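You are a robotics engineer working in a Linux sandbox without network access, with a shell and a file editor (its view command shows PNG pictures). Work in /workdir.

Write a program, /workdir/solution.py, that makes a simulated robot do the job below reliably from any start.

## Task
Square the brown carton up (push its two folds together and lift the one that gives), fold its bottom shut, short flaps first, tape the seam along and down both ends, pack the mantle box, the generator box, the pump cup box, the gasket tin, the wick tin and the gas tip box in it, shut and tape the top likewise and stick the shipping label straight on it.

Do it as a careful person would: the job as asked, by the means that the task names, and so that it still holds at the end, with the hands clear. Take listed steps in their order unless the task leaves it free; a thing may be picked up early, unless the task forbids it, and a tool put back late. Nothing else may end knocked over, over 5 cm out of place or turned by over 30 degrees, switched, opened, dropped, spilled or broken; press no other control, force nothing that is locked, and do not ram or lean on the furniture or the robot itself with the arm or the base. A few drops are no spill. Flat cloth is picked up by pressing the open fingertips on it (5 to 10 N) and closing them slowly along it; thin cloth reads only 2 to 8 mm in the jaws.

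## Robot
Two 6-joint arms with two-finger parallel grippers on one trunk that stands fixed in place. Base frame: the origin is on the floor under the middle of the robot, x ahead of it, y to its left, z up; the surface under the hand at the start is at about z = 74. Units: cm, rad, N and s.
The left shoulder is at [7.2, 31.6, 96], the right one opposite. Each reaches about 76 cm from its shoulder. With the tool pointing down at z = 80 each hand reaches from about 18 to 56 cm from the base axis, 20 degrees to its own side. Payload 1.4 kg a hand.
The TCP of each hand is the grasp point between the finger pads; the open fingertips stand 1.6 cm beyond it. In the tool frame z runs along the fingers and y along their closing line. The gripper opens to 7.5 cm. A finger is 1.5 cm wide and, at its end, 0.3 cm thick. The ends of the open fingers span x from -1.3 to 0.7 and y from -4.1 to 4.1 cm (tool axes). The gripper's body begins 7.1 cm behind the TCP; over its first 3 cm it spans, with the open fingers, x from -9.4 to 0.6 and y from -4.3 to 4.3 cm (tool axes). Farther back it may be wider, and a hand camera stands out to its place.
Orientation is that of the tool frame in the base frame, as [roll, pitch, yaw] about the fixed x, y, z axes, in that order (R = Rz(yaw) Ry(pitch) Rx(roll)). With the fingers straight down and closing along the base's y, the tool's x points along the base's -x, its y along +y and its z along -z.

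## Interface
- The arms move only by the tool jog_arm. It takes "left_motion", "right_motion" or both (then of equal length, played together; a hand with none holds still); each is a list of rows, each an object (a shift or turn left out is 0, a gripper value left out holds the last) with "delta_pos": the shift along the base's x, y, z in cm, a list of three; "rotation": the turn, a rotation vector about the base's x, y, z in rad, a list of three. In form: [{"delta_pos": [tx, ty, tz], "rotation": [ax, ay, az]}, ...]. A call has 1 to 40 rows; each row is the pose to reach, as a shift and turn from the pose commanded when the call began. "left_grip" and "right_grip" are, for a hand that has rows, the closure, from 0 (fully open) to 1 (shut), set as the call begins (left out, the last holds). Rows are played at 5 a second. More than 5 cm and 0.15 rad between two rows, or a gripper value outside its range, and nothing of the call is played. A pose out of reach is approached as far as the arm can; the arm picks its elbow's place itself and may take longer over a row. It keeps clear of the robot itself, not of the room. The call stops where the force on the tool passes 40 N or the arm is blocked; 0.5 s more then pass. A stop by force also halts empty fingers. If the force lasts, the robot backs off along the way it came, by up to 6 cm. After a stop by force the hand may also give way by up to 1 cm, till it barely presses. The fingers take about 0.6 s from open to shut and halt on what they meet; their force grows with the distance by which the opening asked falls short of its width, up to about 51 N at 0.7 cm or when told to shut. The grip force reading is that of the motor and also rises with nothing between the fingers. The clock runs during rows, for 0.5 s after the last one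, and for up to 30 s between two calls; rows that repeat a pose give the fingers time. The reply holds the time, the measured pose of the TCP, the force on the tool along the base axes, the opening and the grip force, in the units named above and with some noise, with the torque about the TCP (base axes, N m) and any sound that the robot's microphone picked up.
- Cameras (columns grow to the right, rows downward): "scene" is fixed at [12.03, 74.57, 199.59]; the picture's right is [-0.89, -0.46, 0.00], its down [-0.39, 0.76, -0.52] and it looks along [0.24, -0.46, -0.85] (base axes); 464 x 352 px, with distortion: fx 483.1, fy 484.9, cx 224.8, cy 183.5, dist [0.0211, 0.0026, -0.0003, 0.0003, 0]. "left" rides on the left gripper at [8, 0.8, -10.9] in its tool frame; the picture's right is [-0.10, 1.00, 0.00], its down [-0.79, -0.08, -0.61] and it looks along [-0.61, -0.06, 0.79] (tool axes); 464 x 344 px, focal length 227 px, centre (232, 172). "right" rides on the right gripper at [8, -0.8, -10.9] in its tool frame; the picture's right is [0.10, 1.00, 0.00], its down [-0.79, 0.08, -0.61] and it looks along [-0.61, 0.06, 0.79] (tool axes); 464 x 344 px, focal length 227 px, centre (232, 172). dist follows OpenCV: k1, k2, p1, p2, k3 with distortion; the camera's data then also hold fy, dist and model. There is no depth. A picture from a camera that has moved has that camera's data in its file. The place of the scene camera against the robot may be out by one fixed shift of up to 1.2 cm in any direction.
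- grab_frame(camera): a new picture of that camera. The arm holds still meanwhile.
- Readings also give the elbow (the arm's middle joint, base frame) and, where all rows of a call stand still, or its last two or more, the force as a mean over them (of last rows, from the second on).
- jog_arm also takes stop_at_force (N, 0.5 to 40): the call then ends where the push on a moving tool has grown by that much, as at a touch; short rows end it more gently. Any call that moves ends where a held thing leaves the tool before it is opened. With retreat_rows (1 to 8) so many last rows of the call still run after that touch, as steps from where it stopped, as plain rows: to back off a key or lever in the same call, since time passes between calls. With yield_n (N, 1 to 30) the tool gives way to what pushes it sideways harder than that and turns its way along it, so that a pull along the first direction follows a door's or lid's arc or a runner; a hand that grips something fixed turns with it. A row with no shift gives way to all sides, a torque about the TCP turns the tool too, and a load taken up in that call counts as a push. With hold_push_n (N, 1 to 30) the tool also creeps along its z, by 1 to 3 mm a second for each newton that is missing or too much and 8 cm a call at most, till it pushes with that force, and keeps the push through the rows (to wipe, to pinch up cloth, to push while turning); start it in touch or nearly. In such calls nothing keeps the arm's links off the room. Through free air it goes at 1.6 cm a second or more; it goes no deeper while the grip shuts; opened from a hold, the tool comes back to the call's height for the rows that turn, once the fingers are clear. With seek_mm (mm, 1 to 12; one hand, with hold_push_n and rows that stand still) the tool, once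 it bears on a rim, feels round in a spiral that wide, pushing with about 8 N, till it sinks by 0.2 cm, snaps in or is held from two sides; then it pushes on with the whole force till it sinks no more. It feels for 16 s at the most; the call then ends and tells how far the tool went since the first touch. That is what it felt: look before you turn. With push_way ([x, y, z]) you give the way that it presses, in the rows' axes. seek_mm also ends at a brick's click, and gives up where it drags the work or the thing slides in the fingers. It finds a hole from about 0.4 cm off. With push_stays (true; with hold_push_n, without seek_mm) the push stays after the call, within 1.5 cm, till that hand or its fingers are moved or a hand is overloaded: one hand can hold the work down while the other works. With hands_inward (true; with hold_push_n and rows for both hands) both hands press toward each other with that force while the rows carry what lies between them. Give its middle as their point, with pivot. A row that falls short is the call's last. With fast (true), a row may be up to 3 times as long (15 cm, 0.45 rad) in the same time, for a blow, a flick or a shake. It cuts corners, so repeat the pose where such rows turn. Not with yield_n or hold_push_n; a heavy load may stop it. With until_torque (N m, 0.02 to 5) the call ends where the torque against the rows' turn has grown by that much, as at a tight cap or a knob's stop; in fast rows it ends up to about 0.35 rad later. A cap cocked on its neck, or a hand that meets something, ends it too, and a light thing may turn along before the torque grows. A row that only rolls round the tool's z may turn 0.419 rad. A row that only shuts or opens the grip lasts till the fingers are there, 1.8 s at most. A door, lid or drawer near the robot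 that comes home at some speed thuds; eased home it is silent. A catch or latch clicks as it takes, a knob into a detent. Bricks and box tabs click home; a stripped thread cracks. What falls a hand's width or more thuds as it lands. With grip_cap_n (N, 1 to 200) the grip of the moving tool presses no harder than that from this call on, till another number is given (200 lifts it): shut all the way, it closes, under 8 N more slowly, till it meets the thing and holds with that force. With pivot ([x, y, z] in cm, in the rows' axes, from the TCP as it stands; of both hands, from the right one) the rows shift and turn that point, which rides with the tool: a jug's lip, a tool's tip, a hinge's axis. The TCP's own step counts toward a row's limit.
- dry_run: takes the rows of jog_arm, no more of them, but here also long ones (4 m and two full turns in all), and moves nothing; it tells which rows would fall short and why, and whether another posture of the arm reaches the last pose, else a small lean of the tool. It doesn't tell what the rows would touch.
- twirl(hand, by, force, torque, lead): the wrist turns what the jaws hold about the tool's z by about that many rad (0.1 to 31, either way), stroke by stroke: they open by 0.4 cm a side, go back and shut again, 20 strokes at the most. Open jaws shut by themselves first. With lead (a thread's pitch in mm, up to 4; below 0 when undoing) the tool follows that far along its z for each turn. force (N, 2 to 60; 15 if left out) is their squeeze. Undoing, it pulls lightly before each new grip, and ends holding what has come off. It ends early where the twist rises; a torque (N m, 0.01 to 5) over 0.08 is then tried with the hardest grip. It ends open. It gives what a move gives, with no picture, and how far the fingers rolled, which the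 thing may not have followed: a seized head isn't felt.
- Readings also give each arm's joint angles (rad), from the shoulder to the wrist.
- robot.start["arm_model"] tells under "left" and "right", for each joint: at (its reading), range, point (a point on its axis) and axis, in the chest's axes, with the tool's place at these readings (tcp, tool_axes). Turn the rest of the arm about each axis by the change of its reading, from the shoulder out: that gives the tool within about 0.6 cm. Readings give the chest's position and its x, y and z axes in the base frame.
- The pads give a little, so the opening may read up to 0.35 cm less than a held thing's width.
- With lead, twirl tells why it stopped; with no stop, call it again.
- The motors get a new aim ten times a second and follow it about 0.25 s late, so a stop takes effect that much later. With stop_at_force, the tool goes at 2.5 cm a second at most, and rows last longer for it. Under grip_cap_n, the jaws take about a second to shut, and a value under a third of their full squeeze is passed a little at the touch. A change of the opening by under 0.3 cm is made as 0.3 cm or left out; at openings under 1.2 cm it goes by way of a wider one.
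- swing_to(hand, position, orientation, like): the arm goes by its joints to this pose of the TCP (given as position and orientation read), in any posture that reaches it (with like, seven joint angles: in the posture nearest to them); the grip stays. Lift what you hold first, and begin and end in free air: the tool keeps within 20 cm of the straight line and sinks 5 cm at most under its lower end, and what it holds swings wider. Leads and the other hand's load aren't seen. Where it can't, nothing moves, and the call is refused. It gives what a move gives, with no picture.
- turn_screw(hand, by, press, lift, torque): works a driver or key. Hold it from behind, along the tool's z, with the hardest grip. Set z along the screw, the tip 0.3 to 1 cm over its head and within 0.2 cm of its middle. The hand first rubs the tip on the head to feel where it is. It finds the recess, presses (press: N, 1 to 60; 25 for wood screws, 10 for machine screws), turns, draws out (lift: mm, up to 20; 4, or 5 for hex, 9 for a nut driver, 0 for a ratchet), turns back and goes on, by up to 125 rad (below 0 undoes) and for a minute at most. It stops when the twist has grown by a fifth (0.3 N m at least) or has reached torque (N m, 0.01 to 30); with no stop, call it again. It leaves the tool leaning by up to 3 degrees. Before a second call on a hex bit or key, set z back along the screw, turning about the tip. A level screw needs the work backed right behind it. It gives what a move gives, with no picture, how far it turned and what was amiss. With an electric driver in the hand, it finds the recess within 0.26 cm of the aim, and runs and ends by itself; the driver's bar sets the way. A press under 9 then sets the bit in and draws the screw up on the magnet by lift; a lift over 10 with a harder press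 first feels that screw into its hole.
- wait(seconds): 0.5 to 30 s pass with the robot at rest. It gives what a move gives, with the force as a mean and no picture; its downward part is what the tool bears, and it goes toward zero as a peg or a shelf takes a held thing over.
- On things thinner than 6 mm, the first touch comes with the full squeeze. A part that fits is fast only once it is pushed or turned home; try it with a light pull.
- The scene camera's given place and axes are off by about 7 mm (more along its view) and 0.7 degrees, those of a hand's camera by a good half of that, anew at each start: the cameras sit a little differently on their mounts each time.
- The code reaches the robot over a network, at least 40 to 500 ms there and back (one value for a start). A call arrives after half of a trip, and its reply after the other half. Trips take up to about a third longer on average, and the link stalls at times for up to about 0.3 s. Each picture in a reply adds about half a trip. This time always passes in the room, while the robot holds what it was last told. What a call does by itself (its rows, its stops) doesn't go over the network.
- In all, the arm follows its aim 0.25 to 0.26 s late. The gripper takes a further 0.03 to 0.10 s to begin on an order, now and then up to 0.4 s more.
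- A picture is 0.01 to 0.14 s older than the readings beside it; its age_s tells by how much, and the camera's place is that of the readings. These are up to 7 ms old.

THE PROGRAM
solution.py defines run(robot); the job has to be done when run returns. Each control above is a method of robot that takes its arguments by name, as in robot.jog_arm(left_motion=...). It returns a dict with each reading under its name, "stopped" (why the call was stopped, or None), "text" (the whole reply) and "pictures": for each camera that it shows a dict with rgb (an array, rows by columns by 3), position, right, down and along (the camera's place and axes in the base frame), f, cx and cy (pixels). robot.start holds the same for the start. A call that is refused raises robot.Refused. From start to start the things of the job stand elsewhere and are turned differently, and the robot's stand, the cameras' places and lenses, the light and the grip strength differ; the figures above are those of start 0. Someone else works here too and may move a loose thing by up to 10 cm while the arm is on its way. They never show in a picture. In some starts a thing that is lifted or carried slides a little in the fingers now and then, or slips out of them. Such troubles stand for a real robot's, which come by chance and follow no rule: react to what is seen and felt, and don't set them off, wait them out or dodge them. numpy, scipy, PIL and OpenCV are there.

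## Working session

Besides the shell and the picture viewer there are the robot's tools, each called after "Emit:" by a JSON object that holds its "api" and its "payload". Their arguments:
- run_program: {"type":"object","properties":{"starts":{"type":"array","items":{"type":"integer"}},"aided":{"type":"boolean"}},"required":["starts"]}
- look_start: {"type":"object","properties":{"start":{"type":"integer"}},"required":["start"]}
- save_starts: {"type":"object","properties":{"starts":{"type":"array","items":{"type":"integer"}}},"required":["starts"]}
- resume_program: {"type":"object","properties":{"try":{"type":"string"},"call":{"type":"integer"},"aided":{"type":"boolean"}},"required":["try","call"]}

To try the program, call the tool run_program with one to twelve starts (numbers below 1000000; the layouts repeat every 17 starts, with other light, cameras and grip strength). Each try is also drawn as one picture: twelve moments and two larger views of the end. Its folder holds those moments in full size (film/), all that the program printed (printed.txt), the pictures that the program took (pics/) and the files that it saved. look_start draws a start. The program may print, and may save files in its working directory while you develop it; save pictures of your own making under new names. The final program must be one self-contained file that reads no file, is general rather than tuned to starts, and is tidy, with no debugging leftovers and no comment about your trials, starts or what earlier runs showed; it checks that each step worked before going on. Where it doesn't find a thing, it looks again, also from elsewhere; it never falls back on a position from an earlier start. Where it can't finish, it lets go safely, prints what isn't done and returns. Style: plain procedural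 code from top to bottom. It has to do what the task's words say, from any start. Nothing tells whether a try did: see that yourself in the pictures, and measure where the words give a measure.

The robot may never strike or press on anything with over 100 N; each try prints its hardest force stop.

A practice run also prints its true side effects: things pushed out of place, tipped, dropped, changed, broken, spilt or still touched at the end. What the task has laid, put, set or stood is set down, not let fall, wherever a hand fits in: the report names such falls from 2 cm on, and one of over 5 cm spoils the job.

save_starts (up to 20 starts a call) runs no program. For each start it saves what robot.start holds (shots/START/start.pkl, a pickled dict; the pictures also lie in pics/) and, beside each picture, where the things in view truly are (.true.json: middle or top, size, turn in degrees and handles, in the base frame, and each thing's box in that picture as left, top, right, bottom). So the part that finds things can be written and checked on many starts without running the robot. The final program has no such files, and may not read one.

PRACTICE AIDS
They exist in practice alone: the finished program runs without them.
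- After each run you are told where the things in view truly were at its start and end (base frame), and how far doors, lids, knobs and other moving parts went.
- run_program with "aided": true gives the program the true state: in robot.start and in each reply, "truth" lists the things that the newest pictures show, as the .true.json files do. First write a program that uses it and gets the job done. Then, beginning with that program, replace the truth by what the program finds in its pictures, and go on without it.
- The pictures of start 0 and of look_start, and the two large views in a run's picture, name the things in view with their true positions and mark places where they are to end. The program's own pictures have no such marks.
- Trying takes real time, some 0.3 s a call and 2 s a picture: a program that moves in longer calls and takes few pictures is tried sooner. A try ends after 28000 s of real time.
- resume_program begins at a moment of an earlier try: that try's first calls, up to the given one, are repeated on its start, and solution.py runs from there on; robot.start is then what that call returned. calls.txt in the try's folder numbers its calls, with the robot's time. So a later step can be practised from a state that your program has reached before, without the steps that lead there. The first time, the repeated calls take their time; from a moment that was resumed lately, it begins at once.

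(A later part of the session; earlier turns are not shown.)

```bash
cd /workdir && ls && wc -l p/*.py && cat p/p1*.py p/p2*.py
```

```text
__pycache__
an1.py
an10.py
an11.py
an12.py
an13.py
an14.py
an15.py
an16.py
an17.py
an18.py
an2.py
an3.py
an4.py
an5.py
an6.py
an7.py
an8.py
an9.py
build.py
c0.py
c1.py
c2.py
c3.py
c4.py
c5.py
col.py
cset.py
d1.py
dev.py
dry2.pkl
e1.png
e1.py
e10.py
e11.py
e12.py
e13.py
e14.py
e15.py
e16.py
e17.py
e2.png
e2.py
e20.py
e3.py
e30.png
e4.py
e45.png
e5.py
e6.py
e60.png
e7.py
e8.py
e9.py
extra.py
fake.py
fake_extra.py
fk.sh
h.png
h0.png
h1.png
j_cal.py
job.py
job_a.py
job_b.py
kin.py
lay.py
lc.sh
lg.py
lg.sh
lib0.py
lib1.py
lib2.py
mk.py
mk.sh
mont.py
mosaic.py
off.py
ov.py
p
par.sh
pic.py
pics
rows.py
runs
shots
solution.py
start0
sub.py
t.py
t0.png
t1.png
t2.png
t2.py
t3.png
v
warp.py
  205 p/p1_geometry.py
  166 p/p2_motion.py
  163 p/p3_views.py
  178 p/p4_fit.py
   73 p/p5_things.py
  186 p/p6_job.py
  204 p/p7_fold.py
  125 p/p8_tape.py
    3 p/pz_run.py
 1303 total
"""Set up a flat carton, tape its bottom, pack the order, tape its top and label it.

Lengths are in cm, forces in N, angles in degrees (joint angles in rad). A pose is a point and a matrix whose
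columns are the tool's axes; a waypoint is a pose, optionally with the force that the hand is to exert there.
"""
import math

import cv2
import numpy as np

X, Y, Z = np.eye(3)
ZERO = np.zeros(3)
SIDE = {'left': 1.0, 'right': -1.0}
TABLE = 74.0
BOARD = 75.2                      # top of the two boards
HALF_LENGTH, HALF_WIDTH, HEIGHT = 11.0, 7.5, 10.1      # inside of the carton
FLAP, CARD = 7.5, 0.35


class Trouble(Exception):
    """A step did not work."""


# ---------------------------------------------------------------- geometry

def vec(*values):
    return np.array(values, float)


def unit(v):
    return v / np.linalg.norm(v)


def level(v):
    return v * (1, 1, 0)


def sin(degrees):
    return math.sin(math.radians(degrees))


def cos(degrees):
    return math.cos(math.radians(degrees))


def cross(a, b):
    return vec(a[1] * b[2] - a[2] * b[1], a[2] * b[0] - a[0] * b[2], a[0] * b[1] - a[1] * b[0])


def rotation(vector):
    return cv2.Rodrigues(np.asarray(vector, float))[0]


def turn(axis, degrees):
    return rotation(unit(axis) * math.radians(degrees))


def between(A, B):
    """Rotation vector that takes the axes A to the axes B."""
    return cv2.Rodrigues(B @ A.T)[0].ravel()


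def tool(z, x):
    """Axes with the given z, and with x as near to the given one as can be."""
    z = unit(z)
    x = unit(x - z * (x @ z))
    return np.array([x, cross(z, x), z]).T


def tilted(toward, degrees):
    """Straight down, leant toward a level direction."""
    return toward * sin(degrees) - Z * cos(degrees)


def direction(degrees):
    return vec(cos(degrees), sin(degrees), 0)


def heading(v):
    return math.degrees(math.atan2(v[1], v[0]))


def wrapped(angle, period=360):
    return (angle + period / 2) % period - period / 2


# ---------------------------------------------------------------- the arms

LOW = vec(-2.58, -1.536, 0.27, -1.536, 0.035, -2.06)
HIGH = vec(3.02, 2.06, 3.054, 1.536, 3.107, 2.06)
UPPER_ARM, FOREARM, FOREARM_ANGLE = 26.4, math.hypot(24.5, 6), math.atan2(6, 24.5)
FLANGE = np.array([-Z, Y, X]).T
STIFFNESS = vec(80, 80, 80, 10, 10, 10)                      # of the motors, N m / rad
FRICTION = vec(4.5, 13, 9, 5, 5, 7) / 1000                   # lag that it causes, rad
FLEX = np.radians([0.06, 0.06, 0.05, 0.25, 0.75, 0.65])      # give behind the encoders, rad / N m
PLAY = np.radians([0, 0.06, 0.02, 0.16, 0.15, 0.06])
LINK_WEIGHTS = vec(14.4, 9.6, 4.6, 3.9, 7.4)
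HAND_CAPSULES = np.array([[4.01, -6.49, -3.39, -8.55, 5.74, -0.46, 0.21], [-4.43, 0.57, -7.07, -2.34, 0.46, -16.74, 0.73],
                          [3.52, 1.25, -8.02, 11.33, 0.02, -11.65, 0.6], [-6, -10.24, -11.95, -0.4, 7.65, -9.77, 0.85],
                          [1.47, -1.59, 7.25, -6.7, -4.31, -4.29, 0.54], [-10.36, -5.82, -10.33, -13.29, 4.26, -13.87, 0.59]])

joint_error = {hand: np.zeros(6) for hand in SIDE}           # true angle less its reading, found by calibrate()
base_error = {hand: ZERO for hand in SIDE}                   # shift of the whole arm, likewise
mount_error = {hand: np.zeros(6) for hand in SIDE}           # shift and turn of the hand's camera, likewise


def shoulder(hand):
    return vec(6, 30 * SIDE[hand], 96) + base_error[hand]


def outward(hand, p):
    return unit(level(p - shoulder(hand)))


def forward(hand, q):
    """TCP, tool axes, and a point on and the axis of each joint."""
    s = SIDE[hand]
    chain = [(shoulder(hand), -s * Z, q[0]), (2 * X, Y, q[1]), (UPPER_ARM * Z, Y, q[2] - math.pi / 2),
             (vec(24.5, 0, 6), Y, q[3]), (7.4 * X, s * Z, q[4] - math.pi / 2), (ZERO, -s * X, q[5])]
    p, R, points, axes = ZERO, np.eye(3), [], []
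    for offset, axis, angle in chain:
        p = p + R @ offset
        points.append(p)
        axes.append(R @ axis)
        R = R @ rotation(axis * angle)
    return p + R @ vec(16.63, 0, -4.4), R @ FLANGE, np.array(points), np.array(axes)


def inverse(hand, p, R):
    """Joint angles for a pose; the elbow's goes on below its limit where the pose is too far."""
    s = SIDE[hand]
    d = p - 16.63 * R[:, 2] - 4.4 * R[:, 0] - shoulder(hand)
    swing = math.atan2(d[1], d[0])
    M = rotation(-swing * Z) @ R @ FLANGE.T
    pitch = math.atan2(-M[2, 0], M[0, 0])
    r, z = math.hypot(d[0], d[1]) - 2 - 7.4 * math.cos(pitch), d[2] + 7.4 * math.sin(pitch)
    c = (r * r + z * z - UPPER_ARM ** 2 - FOREARM ** 2) / (2 * UPPER_ARM * FOREARM)
    bend = math.acos(max(c, -1)) if c < 1 else 3 * (1 - c)
    lift = math.atan2(r, z) - math.atan2(FOREARM * math.sin(bend), UPPER_ARM + FOREARM * math.cos(bend))
    elbow = bend + FOREARM_ANGLE
    return vec(-s * swing, lift, elbow, wrapped(pitch - lift - elbow + math.pi / 2, 2 * math.pi),
               math.pi / 2 + s * math.asin(min(1, max(-1, M[1, 0]))), -s * math.atan2(-M[1, 2], M[1, 1]))


def jacobian(hand, q):
    """Joint torques per unit of force (N) and torque (N m) at the TCP."""
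    p, _, points, axes = forward(hand, q)
    return np.hstack([np.cross(axes, p - points) / 100, axes])


def own_weight(hand, q):
    """Joint torques from the arm's weight."""
    p, R, points, axes = forward(hand, q)
    centres = np.vstack([(points[1:4] + points[2:5]) / 2, points[4], p + R @ vec(-3.5, 0, -10)])
    moments = (centres - points[:, None]) * (np.triu(np.ones((6, 5)), -1) * LINK_WEIGHTS)[..., None]
    return (axes * np.cross(moments.sum(1), -Z)).sum(1) / 100


def give(torques):
    return FLEX * torques + PLAY * np.tanh(torques / 0.05)


def stand_room(hand, q):
    """How far the camera and the wrist stay off the robot's stand, beyond what the controller insists on."""
    p, R, points, _ = forward(hand, q)
    parts = np.vstack([p + R @ vec(8, 0, -10.9), points[3:5]]) - base_error[hand]
    return (np.hypot(np.maximum(parts[:, 0] - 14.7, 0), np.maximum(parts[:, 2] - 85, 0)) - (4.3, 6.3, 5.4)).min()


def margin(hand, p, R, *_):
    """How far a pose stays inside the joints' ranges and off the robot's stand, in rad or tens of cm."""
    q = inverse(hand, p, R)
    read = q - joint_error[hand]
    joints = np.minimum(np.minimum(q, read) - LOW, HIGH - np.maximum(q, read))
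    joints[2] *= 0.25 if joints[2] > 0 else 1
    return min(joints.min(), stand_room(hand, read) / 10)


def lean(hand, p, R, wanted=0.09):
    """The axes R, leant away from the shoulder by as little as it takes to reach p."""
    axis, options = cross(outward(hand, p), Z), []
    for angle in range(0, 62, 2):
        room = margin(hand, p, turn(axis, angle) @ R)
        options.append((min(room, wanted) - 0.0015 * angle, angle))
        if room > wanted:
            break
    return turn(axis, max(options)[1]) @ R


def clearance(poses):
    """Room between the two arms, at commanded poses, beyond what the controller insists on."""
    parts = []
    for hand, (p, R, *_) in poses.items():
        p, joints = p - base_error[hand], forward(hand, inverse(hand, p, R))[2] - base_error[hand]
        mirror = vec(1, SIDE[hand], 1)
        parts.append((np.vstack([p + HAND_CAPSULES[:, :3] * mirror @ R.T, joints[1:4]]),
                      np.vstack([p + HAND_CAPSULES[:, 3:6] * mirror @ R.T, joints[2:5]]),
                      np.r_[HAND_CAPSULES[:, 6], 5.72, 4.06, 2.71]))
    (a, b, r1), (c, d, r2) = parts
    u, v, w = (b - a)[:, None], d - c, a[:, None] - c
    uu, uv, vv, uw, vw = ((m * n).sum(-1) for m, n in ((u, u), (u, v), (v, v), (u, w), (v, w)))
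    s = np.clip((uv * vw - vv * uw) / (uu * vv - uv * uv + 1e-9), 0, 1)
    t = np.clip((uv * s + vw) / vv, 0, 1)
    s = np.clip((uv * t - uw) / uu, 0, 1)
    return (np.linalg.norm(w + s[..., None] * u - t[..., None] * v, axis=-1) - r1[:, None] - r2).min()


# ---------------------------------------------------------------- moving

OPEN = 7.5
MOST_LAG = 7.0                    # farther behind its command than this, an arm soon counts as blocked
TIP = vec(-0.3, 0, 1.55)          # end of the shut fingers, in the tool's axes
link = {}                         # the robot and its newest reply
command, aim = {}, {}             # per hand: the pose last commanded, and the true waypoint that it was to bring about
lag, bias = {}, {}                # per hand: joint angles added to commands against friction and what else is missed
load = {hand: (0, ZERO, ZERO) for hand in SIDE}              # weight held, its centre, and the point that does the pushing
borne = {hand: 0.0 for hand in SIDE}                         # as much of that weight as the hand has taken up


def readings(hand):
    return np.delete(link['reply'][hand + '_joint angles'], 2)


def width(hand):
    return link['reply'][hand + '_gripper_width']


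def torques(hand, q, R, force):
    """What the joints give to exert a force and bear the load."""
    _, centre, tip = load[hand]
    weight = borne[hand] * Z
    return jacobian(hand, q) @ np.r_[force + weight, (cross(R @ centre, weight) + cross(R @ tip, force)) / 100]


def strain(hand):
    """Joint torques as the motors' lag behind their command shows them."""
    behind = inverse(hand, *command[hand]) - readings(hand)
    return STIFFNESS * (behind - np.clip(behind, -0.7 * FRICTION, 0.7 * FRICTION))


def pose(hand):
    """Where the hand truly is."""
    q = readings(hand)
    return forward(hand, q + joint_error[hand] + give(own_weight(hand, q) - strain(hand)))[:2]


def effort(hand):
    """The force that the hand exerts."""
    q = readings(hand)
    R = forward(hand, q)[1]
    idle = torques(hand, q, R, ZERO)
    J = np.array([torques(hand, q, R, axis) - idle for axis in np.eye(3)]).T
    doubt = STIFFNESS * FRICTION
    return np.linalg.lstsq(J / doubt[:, None], (strain(hand) - idle) / doubt, rcond=None)[0]


def restart(hand):
    """Take the hand's present pose as its command, as the robot does after a stop."""
    command[hand] = forward(hand, readings(hand))[:2]
    aim[hand] = pose(hand) + (ZERO,)
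    lag[hand], bias[hand], borne[hand] = np.zeros(6), np.zeros(6), 0.0


def blend(a, b, part):
    """The pose or waypoint that lies a part of the way from a to b."""
    return (a[0] + part * (b[0] - a[0]), rotation(part * between(a[1], b[1])) @ a[1],
            *[f + part * (g - f) for f, g in zip(a[2:], b[2:])])


def divide(start, goals, shift, angle):
    """Steps from start through the goals (each a pose or waypoint per hand), none longer than given."""
    steps = []
    for goal in goals:
        count = math.ceil(max(1e-6, *[max(np.linalg.norm(b[0] - a[0]) / shift, np.linalg.norm(between(a[1], b[1])) / angle,
                                          *[np.linalg.norm(g - f) / 1.8 for f, g in zip(a[2:], b[2:])])
                                      for a, b in ((start[hand], goal[hand]) for hand in goal)]))
        steps += [{hand: blend(start[hand], goal[hand], k / count) for hand in goal} for k in range(1, count + 1)]
        start = goal
    return steps


def command_for(hand, waypoint):
    """The pose to command next so that the soft arm truly comes to the waypoint."""
    p, R, force = waypoint
    q = inverse(hand, p, R)
    lag[hand] = np.clip(lag[hand] + 4 * (q - inverse(hand, *aim[hand][:2])), -FRICTION, FRICTION)
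    borne[hand] += np.clip(load[hand][0] - borne[hand], -0.7, 0.7)
    aim[hand] = waypoint
    given = torques(hand, q, R, force)
    given *= MOST_LAG / max(MOST_LAG, 100 * np.linalg.norm(jacobian(hand, q)[:, :3].T @ (given / STIFFNESS)))
    q = q - joint_error[hand] - give(own_weight(hand, q) - given) + given / STIFFNESS + lag[hand] + bias[hand]
    return forward(hand, np.clip(q, LOW + 0.005, HIGH - 0.005))[:2]


def move(paths, step=2.6, angle=0.08, jaws=None, hold=0, **options):
    """Take one hand or both through as many waypoints each. Tells whether they got through without a stop."""
    goals = [{hand: (*w, ZERO)[:3] for hand, w in zip(paths, ways)} for ways in zip(*paths.values())]
    steps = divide(aim, goals, step, angle)
    if min(margin(hand, *w) for one in steps for hand, w in one.items()) < -0.12:
        raise Trouble('a pose is out of reach')
    poses = [{hand: command_for(hand, w) for hand, w in one.items()} for one in steps + steps[-1:] * hold]
    poses = divide(command, poses, 4.8, 0.145)
    for first in range(0, len(poses), 40):
        call = dict(options, **{hand + '_grip': float(1 - opening / OPEN) for hand, opening in (jaws or {}).items()})
        for hand in paths:
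            p, R = command[hand]
            call[hand + '_motion'] = [{'delta_pos': (one[hand][0] - p).tolist(), 'rotation': between(R, one[hand][1]).tolist()}
                                      for one in poses[first:first + 40]]
        reply = link['reply'] = link['robot'].jog_arm(**call)
        command.update(poses[first:first + 40][-1])
        if reply['stopped']:
            for hand in SIDE:
                restart(hand)
            return False
        if 'row %d:' % len(poses[first:first + 40]) in reply['text']:
            for hand in paths:
                if hand + ' hand out of reach' in reply['text']:
                    restart(hand)
            return False
    return True


def go(hand, *waypoints, jaws=None, **options):
    return move({hand: waypoints}, jaws=None if jaws is None else {hand: jaws}, **options)


def grip(hand, opening, hold=3, **options):
    return go(hand, aim[hand], jaws=opening, hold=hold, **options)


def settle(hand, tolerance=0.12):
    """In free air, correct what the hand has fallen short of its aim."""
    for _ in range(2):
        p, R = pose(hand)
        if np.linalg.norm(p - aim[hand][0]) < tolerance:
            return
        miss = inverse(hand, *aim[hand][:2]) - inverse(hand, p, R)
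        push = np.where(np.abs(miss) > 0.002, np.sign(miss) * FRICTION, lag[hand])
        bias[hand] = bias[hand] + np.where(push * lag[hand] > 0, miss, 0)
        lag[hand] = push
        go(hand, aim[hand], hold=1)


def tipped(p, R, force=ZERO):
    """The waypoint that puts the fingertips, or the middle between them, at p."""
    return p - R @ TIP, R, force


def leaning(hand, p, R, force=ZERO):
    """The same, with the axes leant as far as reaching there takes."""
    return tipped(p, lean(hand, p - R @ TIP, R), force)


def both(*stages, **options):
    """Move both hands; each stage is a function that gives a hand's waypoint."""
    return move({hand: [stage(hand) for stage in stages] for hand in SIDE}, **options)


def by_joints(hand, *poses, count=6):
    """Waypoints from the first of the poses through the others, evenly spaced in the joints."""
    angles = [inverse(hand, *one[:2]) for one in poses]
    return [forward(hand, a + (b - a) * k / count)[:2] for a, b in zip(angles, angles[1:]) for k in range(1, count + 1)]


def parked(hand):
    return vec(32, 28 * SIDE[hand], 103), tool(vec(0.35, -0.2 * SIDE[hand], -1), -X)


def swing(goals, **options):
    """Move hands quickly by their joints; goals holds as many poses for each."""
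    return move({hand: by_joints(hand, aim[hand], *poses) for hand, poses in goals.items()}, step=3.5, angle=0.12, **options)
```

```bash
cd /workdir && cat p/p7*.py
```

```text
# ---------------------------------------------------------------- folding the flaps

FAR, NEAR, LEFT, RIGHT = range(4)
BOTTOM_UP, UPRIGHT = 91.65, 84.3          # height of the upper creases


def see_carton(spread=(1.5, 1.5, 5, 1.5, 3, 3, 3, 3), hands=SIDE):
    """Look where the standing carton is and how its flaps stand."""
    model, views = open_carton(known['rim']), []
    for offset in (vec(-15, 24, 26), vec(-22, 20, 32), vec(-6, 27, 28)):
        views += watch(frame(known['carton'], known['rim'])[0], hands, offset)
        place, score = fit(model, known['carton'], spread, views, 'tan', 24)
        if score < 0.2:
            starts = [known['carton'] + np.r_[x, y, np.zeros(6)] for x in (-7, 0, 7) for y in (-7, 0, 7)]
            rough = best_fit(model, starts, np.maximum(spread, (3, 3, 10, 0, 0, 0, 0, 0)), views, 'tan', 20)[0]
            place, score = best_fit(model, [place, rough], spread, views, 'tan', 24)
        if score > 0.165:
            known['carton'] = place
            return views
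    raise Trouble('the carton is not to be seen')


def see_flap(side, expected):
    """Look how far a flap that was just worked on stands folded."""
    def evidence(angle):
        corners, faces = open_carton(known['rim'])(np.where(np.arange(8) == 4 + side, angle, known['carton']))
        face = faces[4 + side]
        spots = spots_along(corners, list(zip(face[1:], face[2:] + face[:1])), 48)
        return support(corners[None], faces, spots, views, 'tan', 2)[0] + 0.06 * (angle > expected - 12)

    before, known['carton'][4 + side] = known['carton'][4 + side], expected
    views = see_carton()
    known['carton'][4 + side] = max(np.arange(before, expected + 32, 3), key=evidence)


def taping_place():
    """Where the right arm can draw the gun over the whole seam."""
    y = free_place(rectangle(25, 17), vec(41.5, -6, 11), 1)[1]
    return free_place(rectangle(25, 17), vec(41.5 - 0.1 * (y + 6), y, 11 + 0.6 * (y + 6)), 1)


def folding_place():
    """Like the place for taping, but with the near wall on the table."""
    ahead = max(0, known['table edge'] - 30)
    return free_place(rectangle(25, 17), vec(41.5 + ahead, -6 + ahead, 6), 1)


def off_place(place, tolerance=(1.5, 1.5, 5)):
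    """Whether the carton stands too far from a place."""
    return (np.abs(known['carton'][:3] - place) > tolerance).any()


def hinge(side, place=None):
    """The middle of a flap's crease, and the outward normal of the wall under it."""
    place = known['carton'] if place is None else place
    middle, ahead, left = frame(place, known['rim'])
    across, sign = direction(place[2] + 90 + place[3]), 1 if side in (FAR, LEFT) else -1
    if side in (FAR, NEAR):
        return middle + sign * (HALF_LENGTH + CARD / 2) * ahead - CARD * Z, sign * cross(across, Z)
    return middle + sign * (HALF_WIDTH + CARD / 2) * across, sign * left


def on_arc(side, angle, radius, off=0):
    """A point on a flap that is folded by the angle, or so far off its outer face."""
    crease, out = hinge(side)
    return crease + radius * (Z * cos(angle) - out * sin(angle)) + off * (out * cos(angle) + Z * sin(angle))


def lead(sides, places):
    """Take the carton by upright flaps, one for each hand, and lead it through the places."""
    def edge(hand, place, up=0):
        crease, out = hinge(sides[hand], place)
        along = cross(out, Z) * (1 if sides[hand] == LEFT else -1)
        back = 3 if sides[hand] == NEAR else 0
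        p = crease + (6.4 + up) * Z - (back + 0.5 * up) * along
        options = [(p, tool(tilted(along, pitch), -along)) for pitch in range(20 + 3 * back, 56, 3)]
        return max(options, key=lambda option: min(margin(hand, *option), 0.08))

    start = known['carton']
    swing({hand: [edge(hand, start, 6) if hand in sides else parked(hand)] for hand in SIDE}, jaws=dict.fromkeys(sides, 5))
    move({hand: [edge(hand, start)] for hand in sides}, step=0.8)
    move({hand: [edge(hand, start)] for hand in sides}, jaws=dict.fromkeys(sides, 0), hold=4, grip_cap_n=200)
    if all(width(hand) > 0.12 for hand in sides):
        move({hand: [edge(hand, place, 0.3) for place in places] for hand in sides}, step=0.7, angle=0.04, hold=2)
        known['carton'] = np.r_[places[-1], start[4:]]
    move({hand: [edge(hand, known['carton'])] for hand in sides}, jaws=dict.fromkeys(sides, 3), hold=3)
    move({hand: [edge(hand, known['carton'], 6)] for hand in sides})
    see_carton((1.2, 1.2, 4, 2 * len(sides) - 1, 4, 4, 5, 5))


def carry_to(place):
    lead({'left': LEFT} if known['carton'][1] + place[1] > -4 else {'right': RIGHT}, [np.r_[place, known['carton'][3]]])


def true_up():
    """Work the walls to and fro till they stay square."""
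    for _ in range(4):
        if abs(known['carton'][3]) < 4:
            return
        past = -13 * np.sign(known['carton'][3])
        lead({'left': NEAR, 'right': RIGHT}, [np.r_[folding_place(), shear] for shear in (past, 0)])
    raise Trouble('the carton does not stay square')


def brace(hand, side, gap=0, up=0, force=0, place=None):
    """Fingertips against a wall, just under its crease."""
    crease, out = hinge(side, place)
    own = direction(heading(out) + 90) * np.sign(direction(heading(out) + 90)[1]) * SIDE[hand]
    if side == FAR:
        R, normal = tool(out - 0.28 * own - Z, -out), unit(out + Z)
        return leaning(hand, crease - 1.5 * own + 2.1 * R[:, 2] + (0.8 + gap) * normal + up * Z, R, -0.8 * force * normal)
    if side == NEAR:
        R, p = tool(-1.1 * out - 0.2 * own - Z, own), crease + (0.4 + gap) * out + (up - 1) * Z
    else:
        R, p = tool(-(1.5 if known['rim'] == BOTTOM_UP else 1.2) * out + 0.05 * up * X - Z, -Z), crease + (0.4 + gap) * out + (up - 1.8) * Z
    return leaning(hand, p + 0.4 * up * SIDE[hand] * Y, R, -force * out)


def fold_far_flap():
    """The left hand bears on the flap's edge and then on its face, while the right backs the near wall."""
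    _, ahead, left = frame(known['carton'])

    def finger(angle, up=0, share=1):
        z = unit(np.interp(angle, [0, 40, 90], [0.95, 0.9, 0.35]) * ahead - 0.45 * left - Z)
        R, force = tool(z, left), -share * np.interp(angle, [0, 10, 30, 60, 90, 110], [7, 8, 6, 5, 6, 8]) * Z
        if angle <= 40:
            return on_arc(FAR, angle, FLAP) + z + 0.4 * R[:, 1] * np.sign(R[2, 1]) + up * Z, R, force
        return leaning('left', on_arc(FAR, angle, 5, 0.4) + up * Z, R, force)

    swing({'right': [brace('right', NEAR, 3, 11)], 'left': [finger(0, 5, 0)]}, jaws=dict.fromkeys(SIDE, 0))
    move({'right': [brace('right', NEAR, 2.5), brace('right', NEAR)], 'left': [finger(0, 4, 0), finger(0, 3, 0)]}, step=1.3)
    go('left', finger(0, 0, 0), *[finger(angle) for angle in range(0, 121, 10)], step=0.6, hold=2)
    move({'left': [finger(100, 0, 0.4), finger(90, 0, 0), finger(80, 4, 0), finger(60, 9, 0)],
          'right': [brace('right', NEAR, gap, up) for gap, up in ((1, 0), (2, 0), (4, 5), (4, 11))]}, step=1.5)


def fold_flap(side):
    """One hand pushes the flap over while the other backs the opposite wall."""
    long = side != NEAR
    hand, other = ('left', 'right') if side == LEFT else ('right', 'left')
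    crease, out = hinge(side)
    if long:                       # a level finger keeps its hold on the flap, so that the carton cannot tip
        way, camera = direction(-76 * SIDE[hand]), X - Z
        strokes = [(-0.5, 5, 82, 1, 0), (0.8, 5, 82, 7.5, 3.5), (2.5, 4.9, 80, 7, 4), (4, 4.3, 68, 4.5, 4.5), (4.9, 2.6, 52, 1.5, 5.5),
                   (5.2, -0.4, 36, 0, 6.5)]
    else:
        way, camera = unit(0.4 * Y - out), out
        strokes = [(-0.5, 6.2, 57, 1, 0), (0.8, 6.2, 57, 5.5, 0.3), (2.8, 5.5, 54, 5, 1.3), (4.3, 4.4, 50, 3.4, 2.6), (5, 2.6, 45, 1.1, 4.1),
                   (5.2, 0.4, 38, 0, 4.9)]

    def finger(inward, up, pitch, push=0, press=0):
        return leaning(hand, crease - inward * out + up * Z, tool(tilted(way, pitch), camera), -push * out - press * Z)

    def backing(gap, up=0, push=0):
        return brace(other, side ^ 1, gap, up, 0.9 * push)

    swing({hand: [finger(-4, 11, 55)], other: [backing(2.5, 11)]}, jaws={hand: 0, other: 6 if long else 0})
    move({hand: [finger(-3, *strokes[0][1:3])], other: [backing(2.5)]}, step=2)
    move({hand: [finger(*stroke) for stroke in strokes],
          other: [backing(gap, 0, stroke[3]) for stroke, gap in zip(strokes, (0, 0, 0, 0, 1, 2))]}, step=0.6, angle=0.05, hold=2)
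    move({hand: [finger(5, 2, 40), finger(2.5, 5.5, 45), finger(-1, 11, 45)], other: [backing(2.5, up) for up in (0, 2, 11)]}, step=1.5)


def crease_flap(side):
    """Pinch a folded short flap against its own wall, so that it springs back no higher than level."""
    crease, out = hinge(side)
    left = frame(known['carton'])[2]

    def jaws(depth, inward, force=0):
        p, R, _ = leaning('right', crease - 3.6 * left - depth * Z, tool(-Z - 0.06 * left, -left))
        slant = max(depth, 0) * (R[:, 2] @ out) / -R[2, 2]
        return p + (0.7 * slant - inward) * out, R, -force * Z

    swing({'right': [jaws(-11, 1.3)], 'left': [parked('left')]}, jaws={'right': 5.2})
    go('right', jaws(-5, 1.3))
    for depth, inward, opening in ((-1.2, 1.3, 5.2), (-1.2, 1.1, 6.4), (2.4, 1.1, 6.4), (2.4, 1.1, 4.4), (4.9, 1.2, 4.4), (4.9, 0.8, 2)):
        go('right', jaws(depth, inward, 2.5), jaws=opening, step=0.6, hold=2)
    for depth, opening in ((4.6, 4.6), (3.4, 5.6), (1.8, 6.6), (-2, OPEN)):
        go('right', aim['right'][:2], jaws(depth, 1.3), jaws=opening, step=0.4)
    go('right', jaws(-11, 1.3))


def fold_flaps():
    """Short flaps first. Each step is chosen from how the flaps are seen to stand."""
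    for _ in range(16):
        angles = known['carton'][4:]
        untouched = max(angles[LEFT], angles[RIGHT]) < 20
        creased = min(angles[FAR], angles[NEAR]) >= 79
        wanted = taping_place() if creased else folding_place()
        if untouched and (off_place(wanted) if creased else off_place(wanted, (3, 3, 9))):
            carry_to(wanted)
            continue
        for side, least, expected, work in ((FAR, 40, 70, lambda _: fold_far_flap()), (NEAR, 35, 50, fold_flap),
                                            (NEAR, 79 * untouched, 88, crease_flap), (FAR, 79 * untouched, 88, crease_flap),
                                            (LEFT, 38, 50, fold_flap), (RIGHT, 38, 50, fold_flap)):
            if angles[side] < least:
                work(side)
                see_flap(side, expected)
                break
        else:
            return
    raise Trouble('the flaps do not fold')
```

```bash
cd /workdir && cat p/p8*.py p/pz_run.py
```

```text
# ---------------------------------------------------------------- taping

GUN_GRIP = vec(-18.5, 3.08, -0.4), tool(tilted(X, 15), -X)           # the hand on the handle, from the roller, in the gun's axes

# Places of the roller: along the seam, above the top, the handle's tilt, and the force forward and down.
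FIRST_TAB = [(14, -5.5, 9, 0, 0), (12.55, -5.5, 9, 0, 0), (12.55, -5.5, 9, -6, 0), (12.55, -3.5, 11, -6, 0), (12.55, -1.3, 15, -6, 0),
             (12.55, -0.3, 15, -3, 0), (11.8, 1.3, 15, -1.5, 0), (8.5, 1.5, 15, 0, 0), (8.5, 1.2, 15, 0, 9)]
SEAM = [(2, 1.2, 25, -1, 9), (-5.5, 1.2, 38, -1, 9)]
LAST_TAB = [(-11, 1.2, 48, 0, 7), (-11.3, 1.2, 50, 0, 0), (-13.4, 0, 52, 0, 0), (-14, -2.4, 52, 0, 0), (-12.55, -2.7, 52, 0, 0),
            (-12.55, -2.7, 52, 6, 0), (-12.55, -5.5, 52, 6, 0), (-12.55, -5.5, 28, 6, 0), (-12.55, -5.5, 28, 0, 0), (-17, -5.9, 22, 0, 0)]


def top_frame():
    return frame(known['carton'], known['rim'] + CARD)


def lying(place, up=0):
    """The hand's waypoint on the gun as that lies on its side."""
    axes = turn(Z, place[2])
    return frame(place, GUN_MIDDLE + up)[0] + axes @ GUN_GRIP[0], axes @ GUN_GRIP[1]


def rolling(along, up, tilt, push=0, press=0, aside=0):
    """The hand's waypoint with the gun's roller over the seam. The gun may turn a little where the arm needs that."""
    middle, ahead, left = top_frame()
    roller, nose = middle + along * ahead + aside * left + up * Z, tilted(ahead, tilt)
    options = []
    for angle in sorted(range(-10, 11), key=abs):
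        axes = turn(Z, angle + 0.6 * aside) @ np.array([nose, cross(nose, left), -left]).T
        options.append((roller + axes @ GUN_GRIP[0], axes @ GUN_GRIP[1], push * ahead - press * Z))
    return max(options, key=lambda option: min(margin('right', *option), 0.1))


def straddle(up, force=0, back=0, aside=0):
    """The left hand's fingertips on either side of the seam."""
    middle, ahead, left = top_frame()
    way = unit(ahead - 0.25 * left)
    return tipped(middle - (2 + back) * ahead + aside * left + up * Z, tool(tilted(way, 38 + 1.5 * up), -way), -force * Z)


def dab(along, aside, up, force=0):
    """The left hand's fingertips on the shut carton."""
    middle, ahead, left = top_frame()
    return leaning('left', middle + along * ahead + aside * left + up * Z, tool(tilted(direction(-68), 35), -Z), -force * Z)


def see_gun():
    views = []
    for offset in (vec(-16, -6, 26), vec(-22, -14, 32), vec(-8, -14, 30)):
        middle, nose, _ = frame(known['gun'], GUN_MIDDLE)
        views += watch(middle - 16 * nose, ['right'], offset)
        place, score = find_gun(views, within(known['gun'], 14 + 6 * (len(views) - 1)))
        if score > 0.4:
            known['gun'] = place
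            return
    raise Trouble('the tape gun is not to be seen')


def take_gun():
    for _ in range(5):
        see_gun()
        p, R = lying(known['gun'])
        above = p - 3 * X + 9 * Z, turn(Y, -15) @ R
        swing({'right': [above], 'left': [parked('left')]}, hold=3)
        place, score = fit(placed(GUN), known['gun'], [0.5, 0.5, 1.5], [look('right')], 'red')
        if score < 0.3 or np.abs(place - known['gun']).max() > 2:
            continue
        known.setdefault('gun home', known['gun'])
        go('right', (p - 3 * R[:, 2] + Z, R), jaws=6, step=1.5, grip_cap_n=200)
        go('right', (p, R), step=0.6, hold=2)
        grip('right', 0, hold=5)
        offset, axes = GUN_GRIP
        load['right'] = (5, (vec(-14, 4, 0) - offset) @ axes, -offset @ axes)
        if abs(width('right') - 2.15) < 0.4 and go('right', (p + 3 * Z, R), (p + 11 * Z, R), step=0.8, hold=2):
            return
        load['right'] = (0, ZERO, ZERO)
        grip('right', OPEN)
        go('right', above)
    raise Trouble('the tape gun cannot be picked up')


def gun_route(place):
    """From above the lying gun to upright beyond the carton."""
    p, R = lying(place, 19)
    return [(p - 4 * X, turn(Y, -12) @ R), rolling(16, 6.5, 55, aside=-19), rolling(15, 2.5, 28, aside=-10), rolling(14.5, -1.5, 18)]


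def hold_flaps():
    swing({'left': [straddle(10)]}, jaws={'left': OPEN})
    go('left', straddle(5.5))
    go('left', straddle(3, 1), straddle(1.3, 6), step=0.5)
    go('left', straddle(1.3, 7), jaws=3, hold=4)
    go('left', straddle(0, 13), hold=1)


def roll(places):
    return go('right', *[rolling(*place) for place in places], step=0.5, angle=0.05, hold=2)


def lay_tape():
    hold_flaps()
    go('right', *by_joints('right', aim['right'], *gun_route(known['gun'])), step=2, hold=2)
    roll(FIRST_TAB)
    go('left', straddle(0), straddle(2.4, 0, 2, 1), straddle(3.4, 0, 2, 12), dab(3, 17, 6), step=1.5)
    roll(SEAM)
    go('left', dab(7, 2, 3), dab(7, 0.5, 1.5), jaws=0, step=2)
    go('left', dab(7, 0.5, 0), dab(7, 0.5, 0, 11), step=0.5)
    roll(LAST_TAB)
    go('left', dab(7, 0.5, 0), dab(7, 4, 4), dab(3, 22, 8), step=2)


def put_gun():
    home = known['gun home']
    route = [rolling(-15, 2.5, 30), rolling(-8, 5.5, 40), rolling(10, 7.5, 60, aside=-8), gun_route(home)[0], lying(home, 8)]
    go('right', *by_joints('right', aim['right'], *route), step=2.5, hold=2)
    settle('right')
    go('right', lying(home, 0.3), step=0.6)
    load['right'] = (0, ZERO, ZERO)
    go('right', lying(home), hold=8)
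    grip('right', 5.3)
    p, R = lying(home)
    go('right', (p - 3 * R[:, 2] + Z, R), (p - 6 * R[:, 2] + 12 * Z, R))
    known['gun'] = home


STEPS = [survey, lay_out, hook_flap, square_up, stand_up, true_up, fold_flaps, take_gun, lay_tape, put_gun]
```

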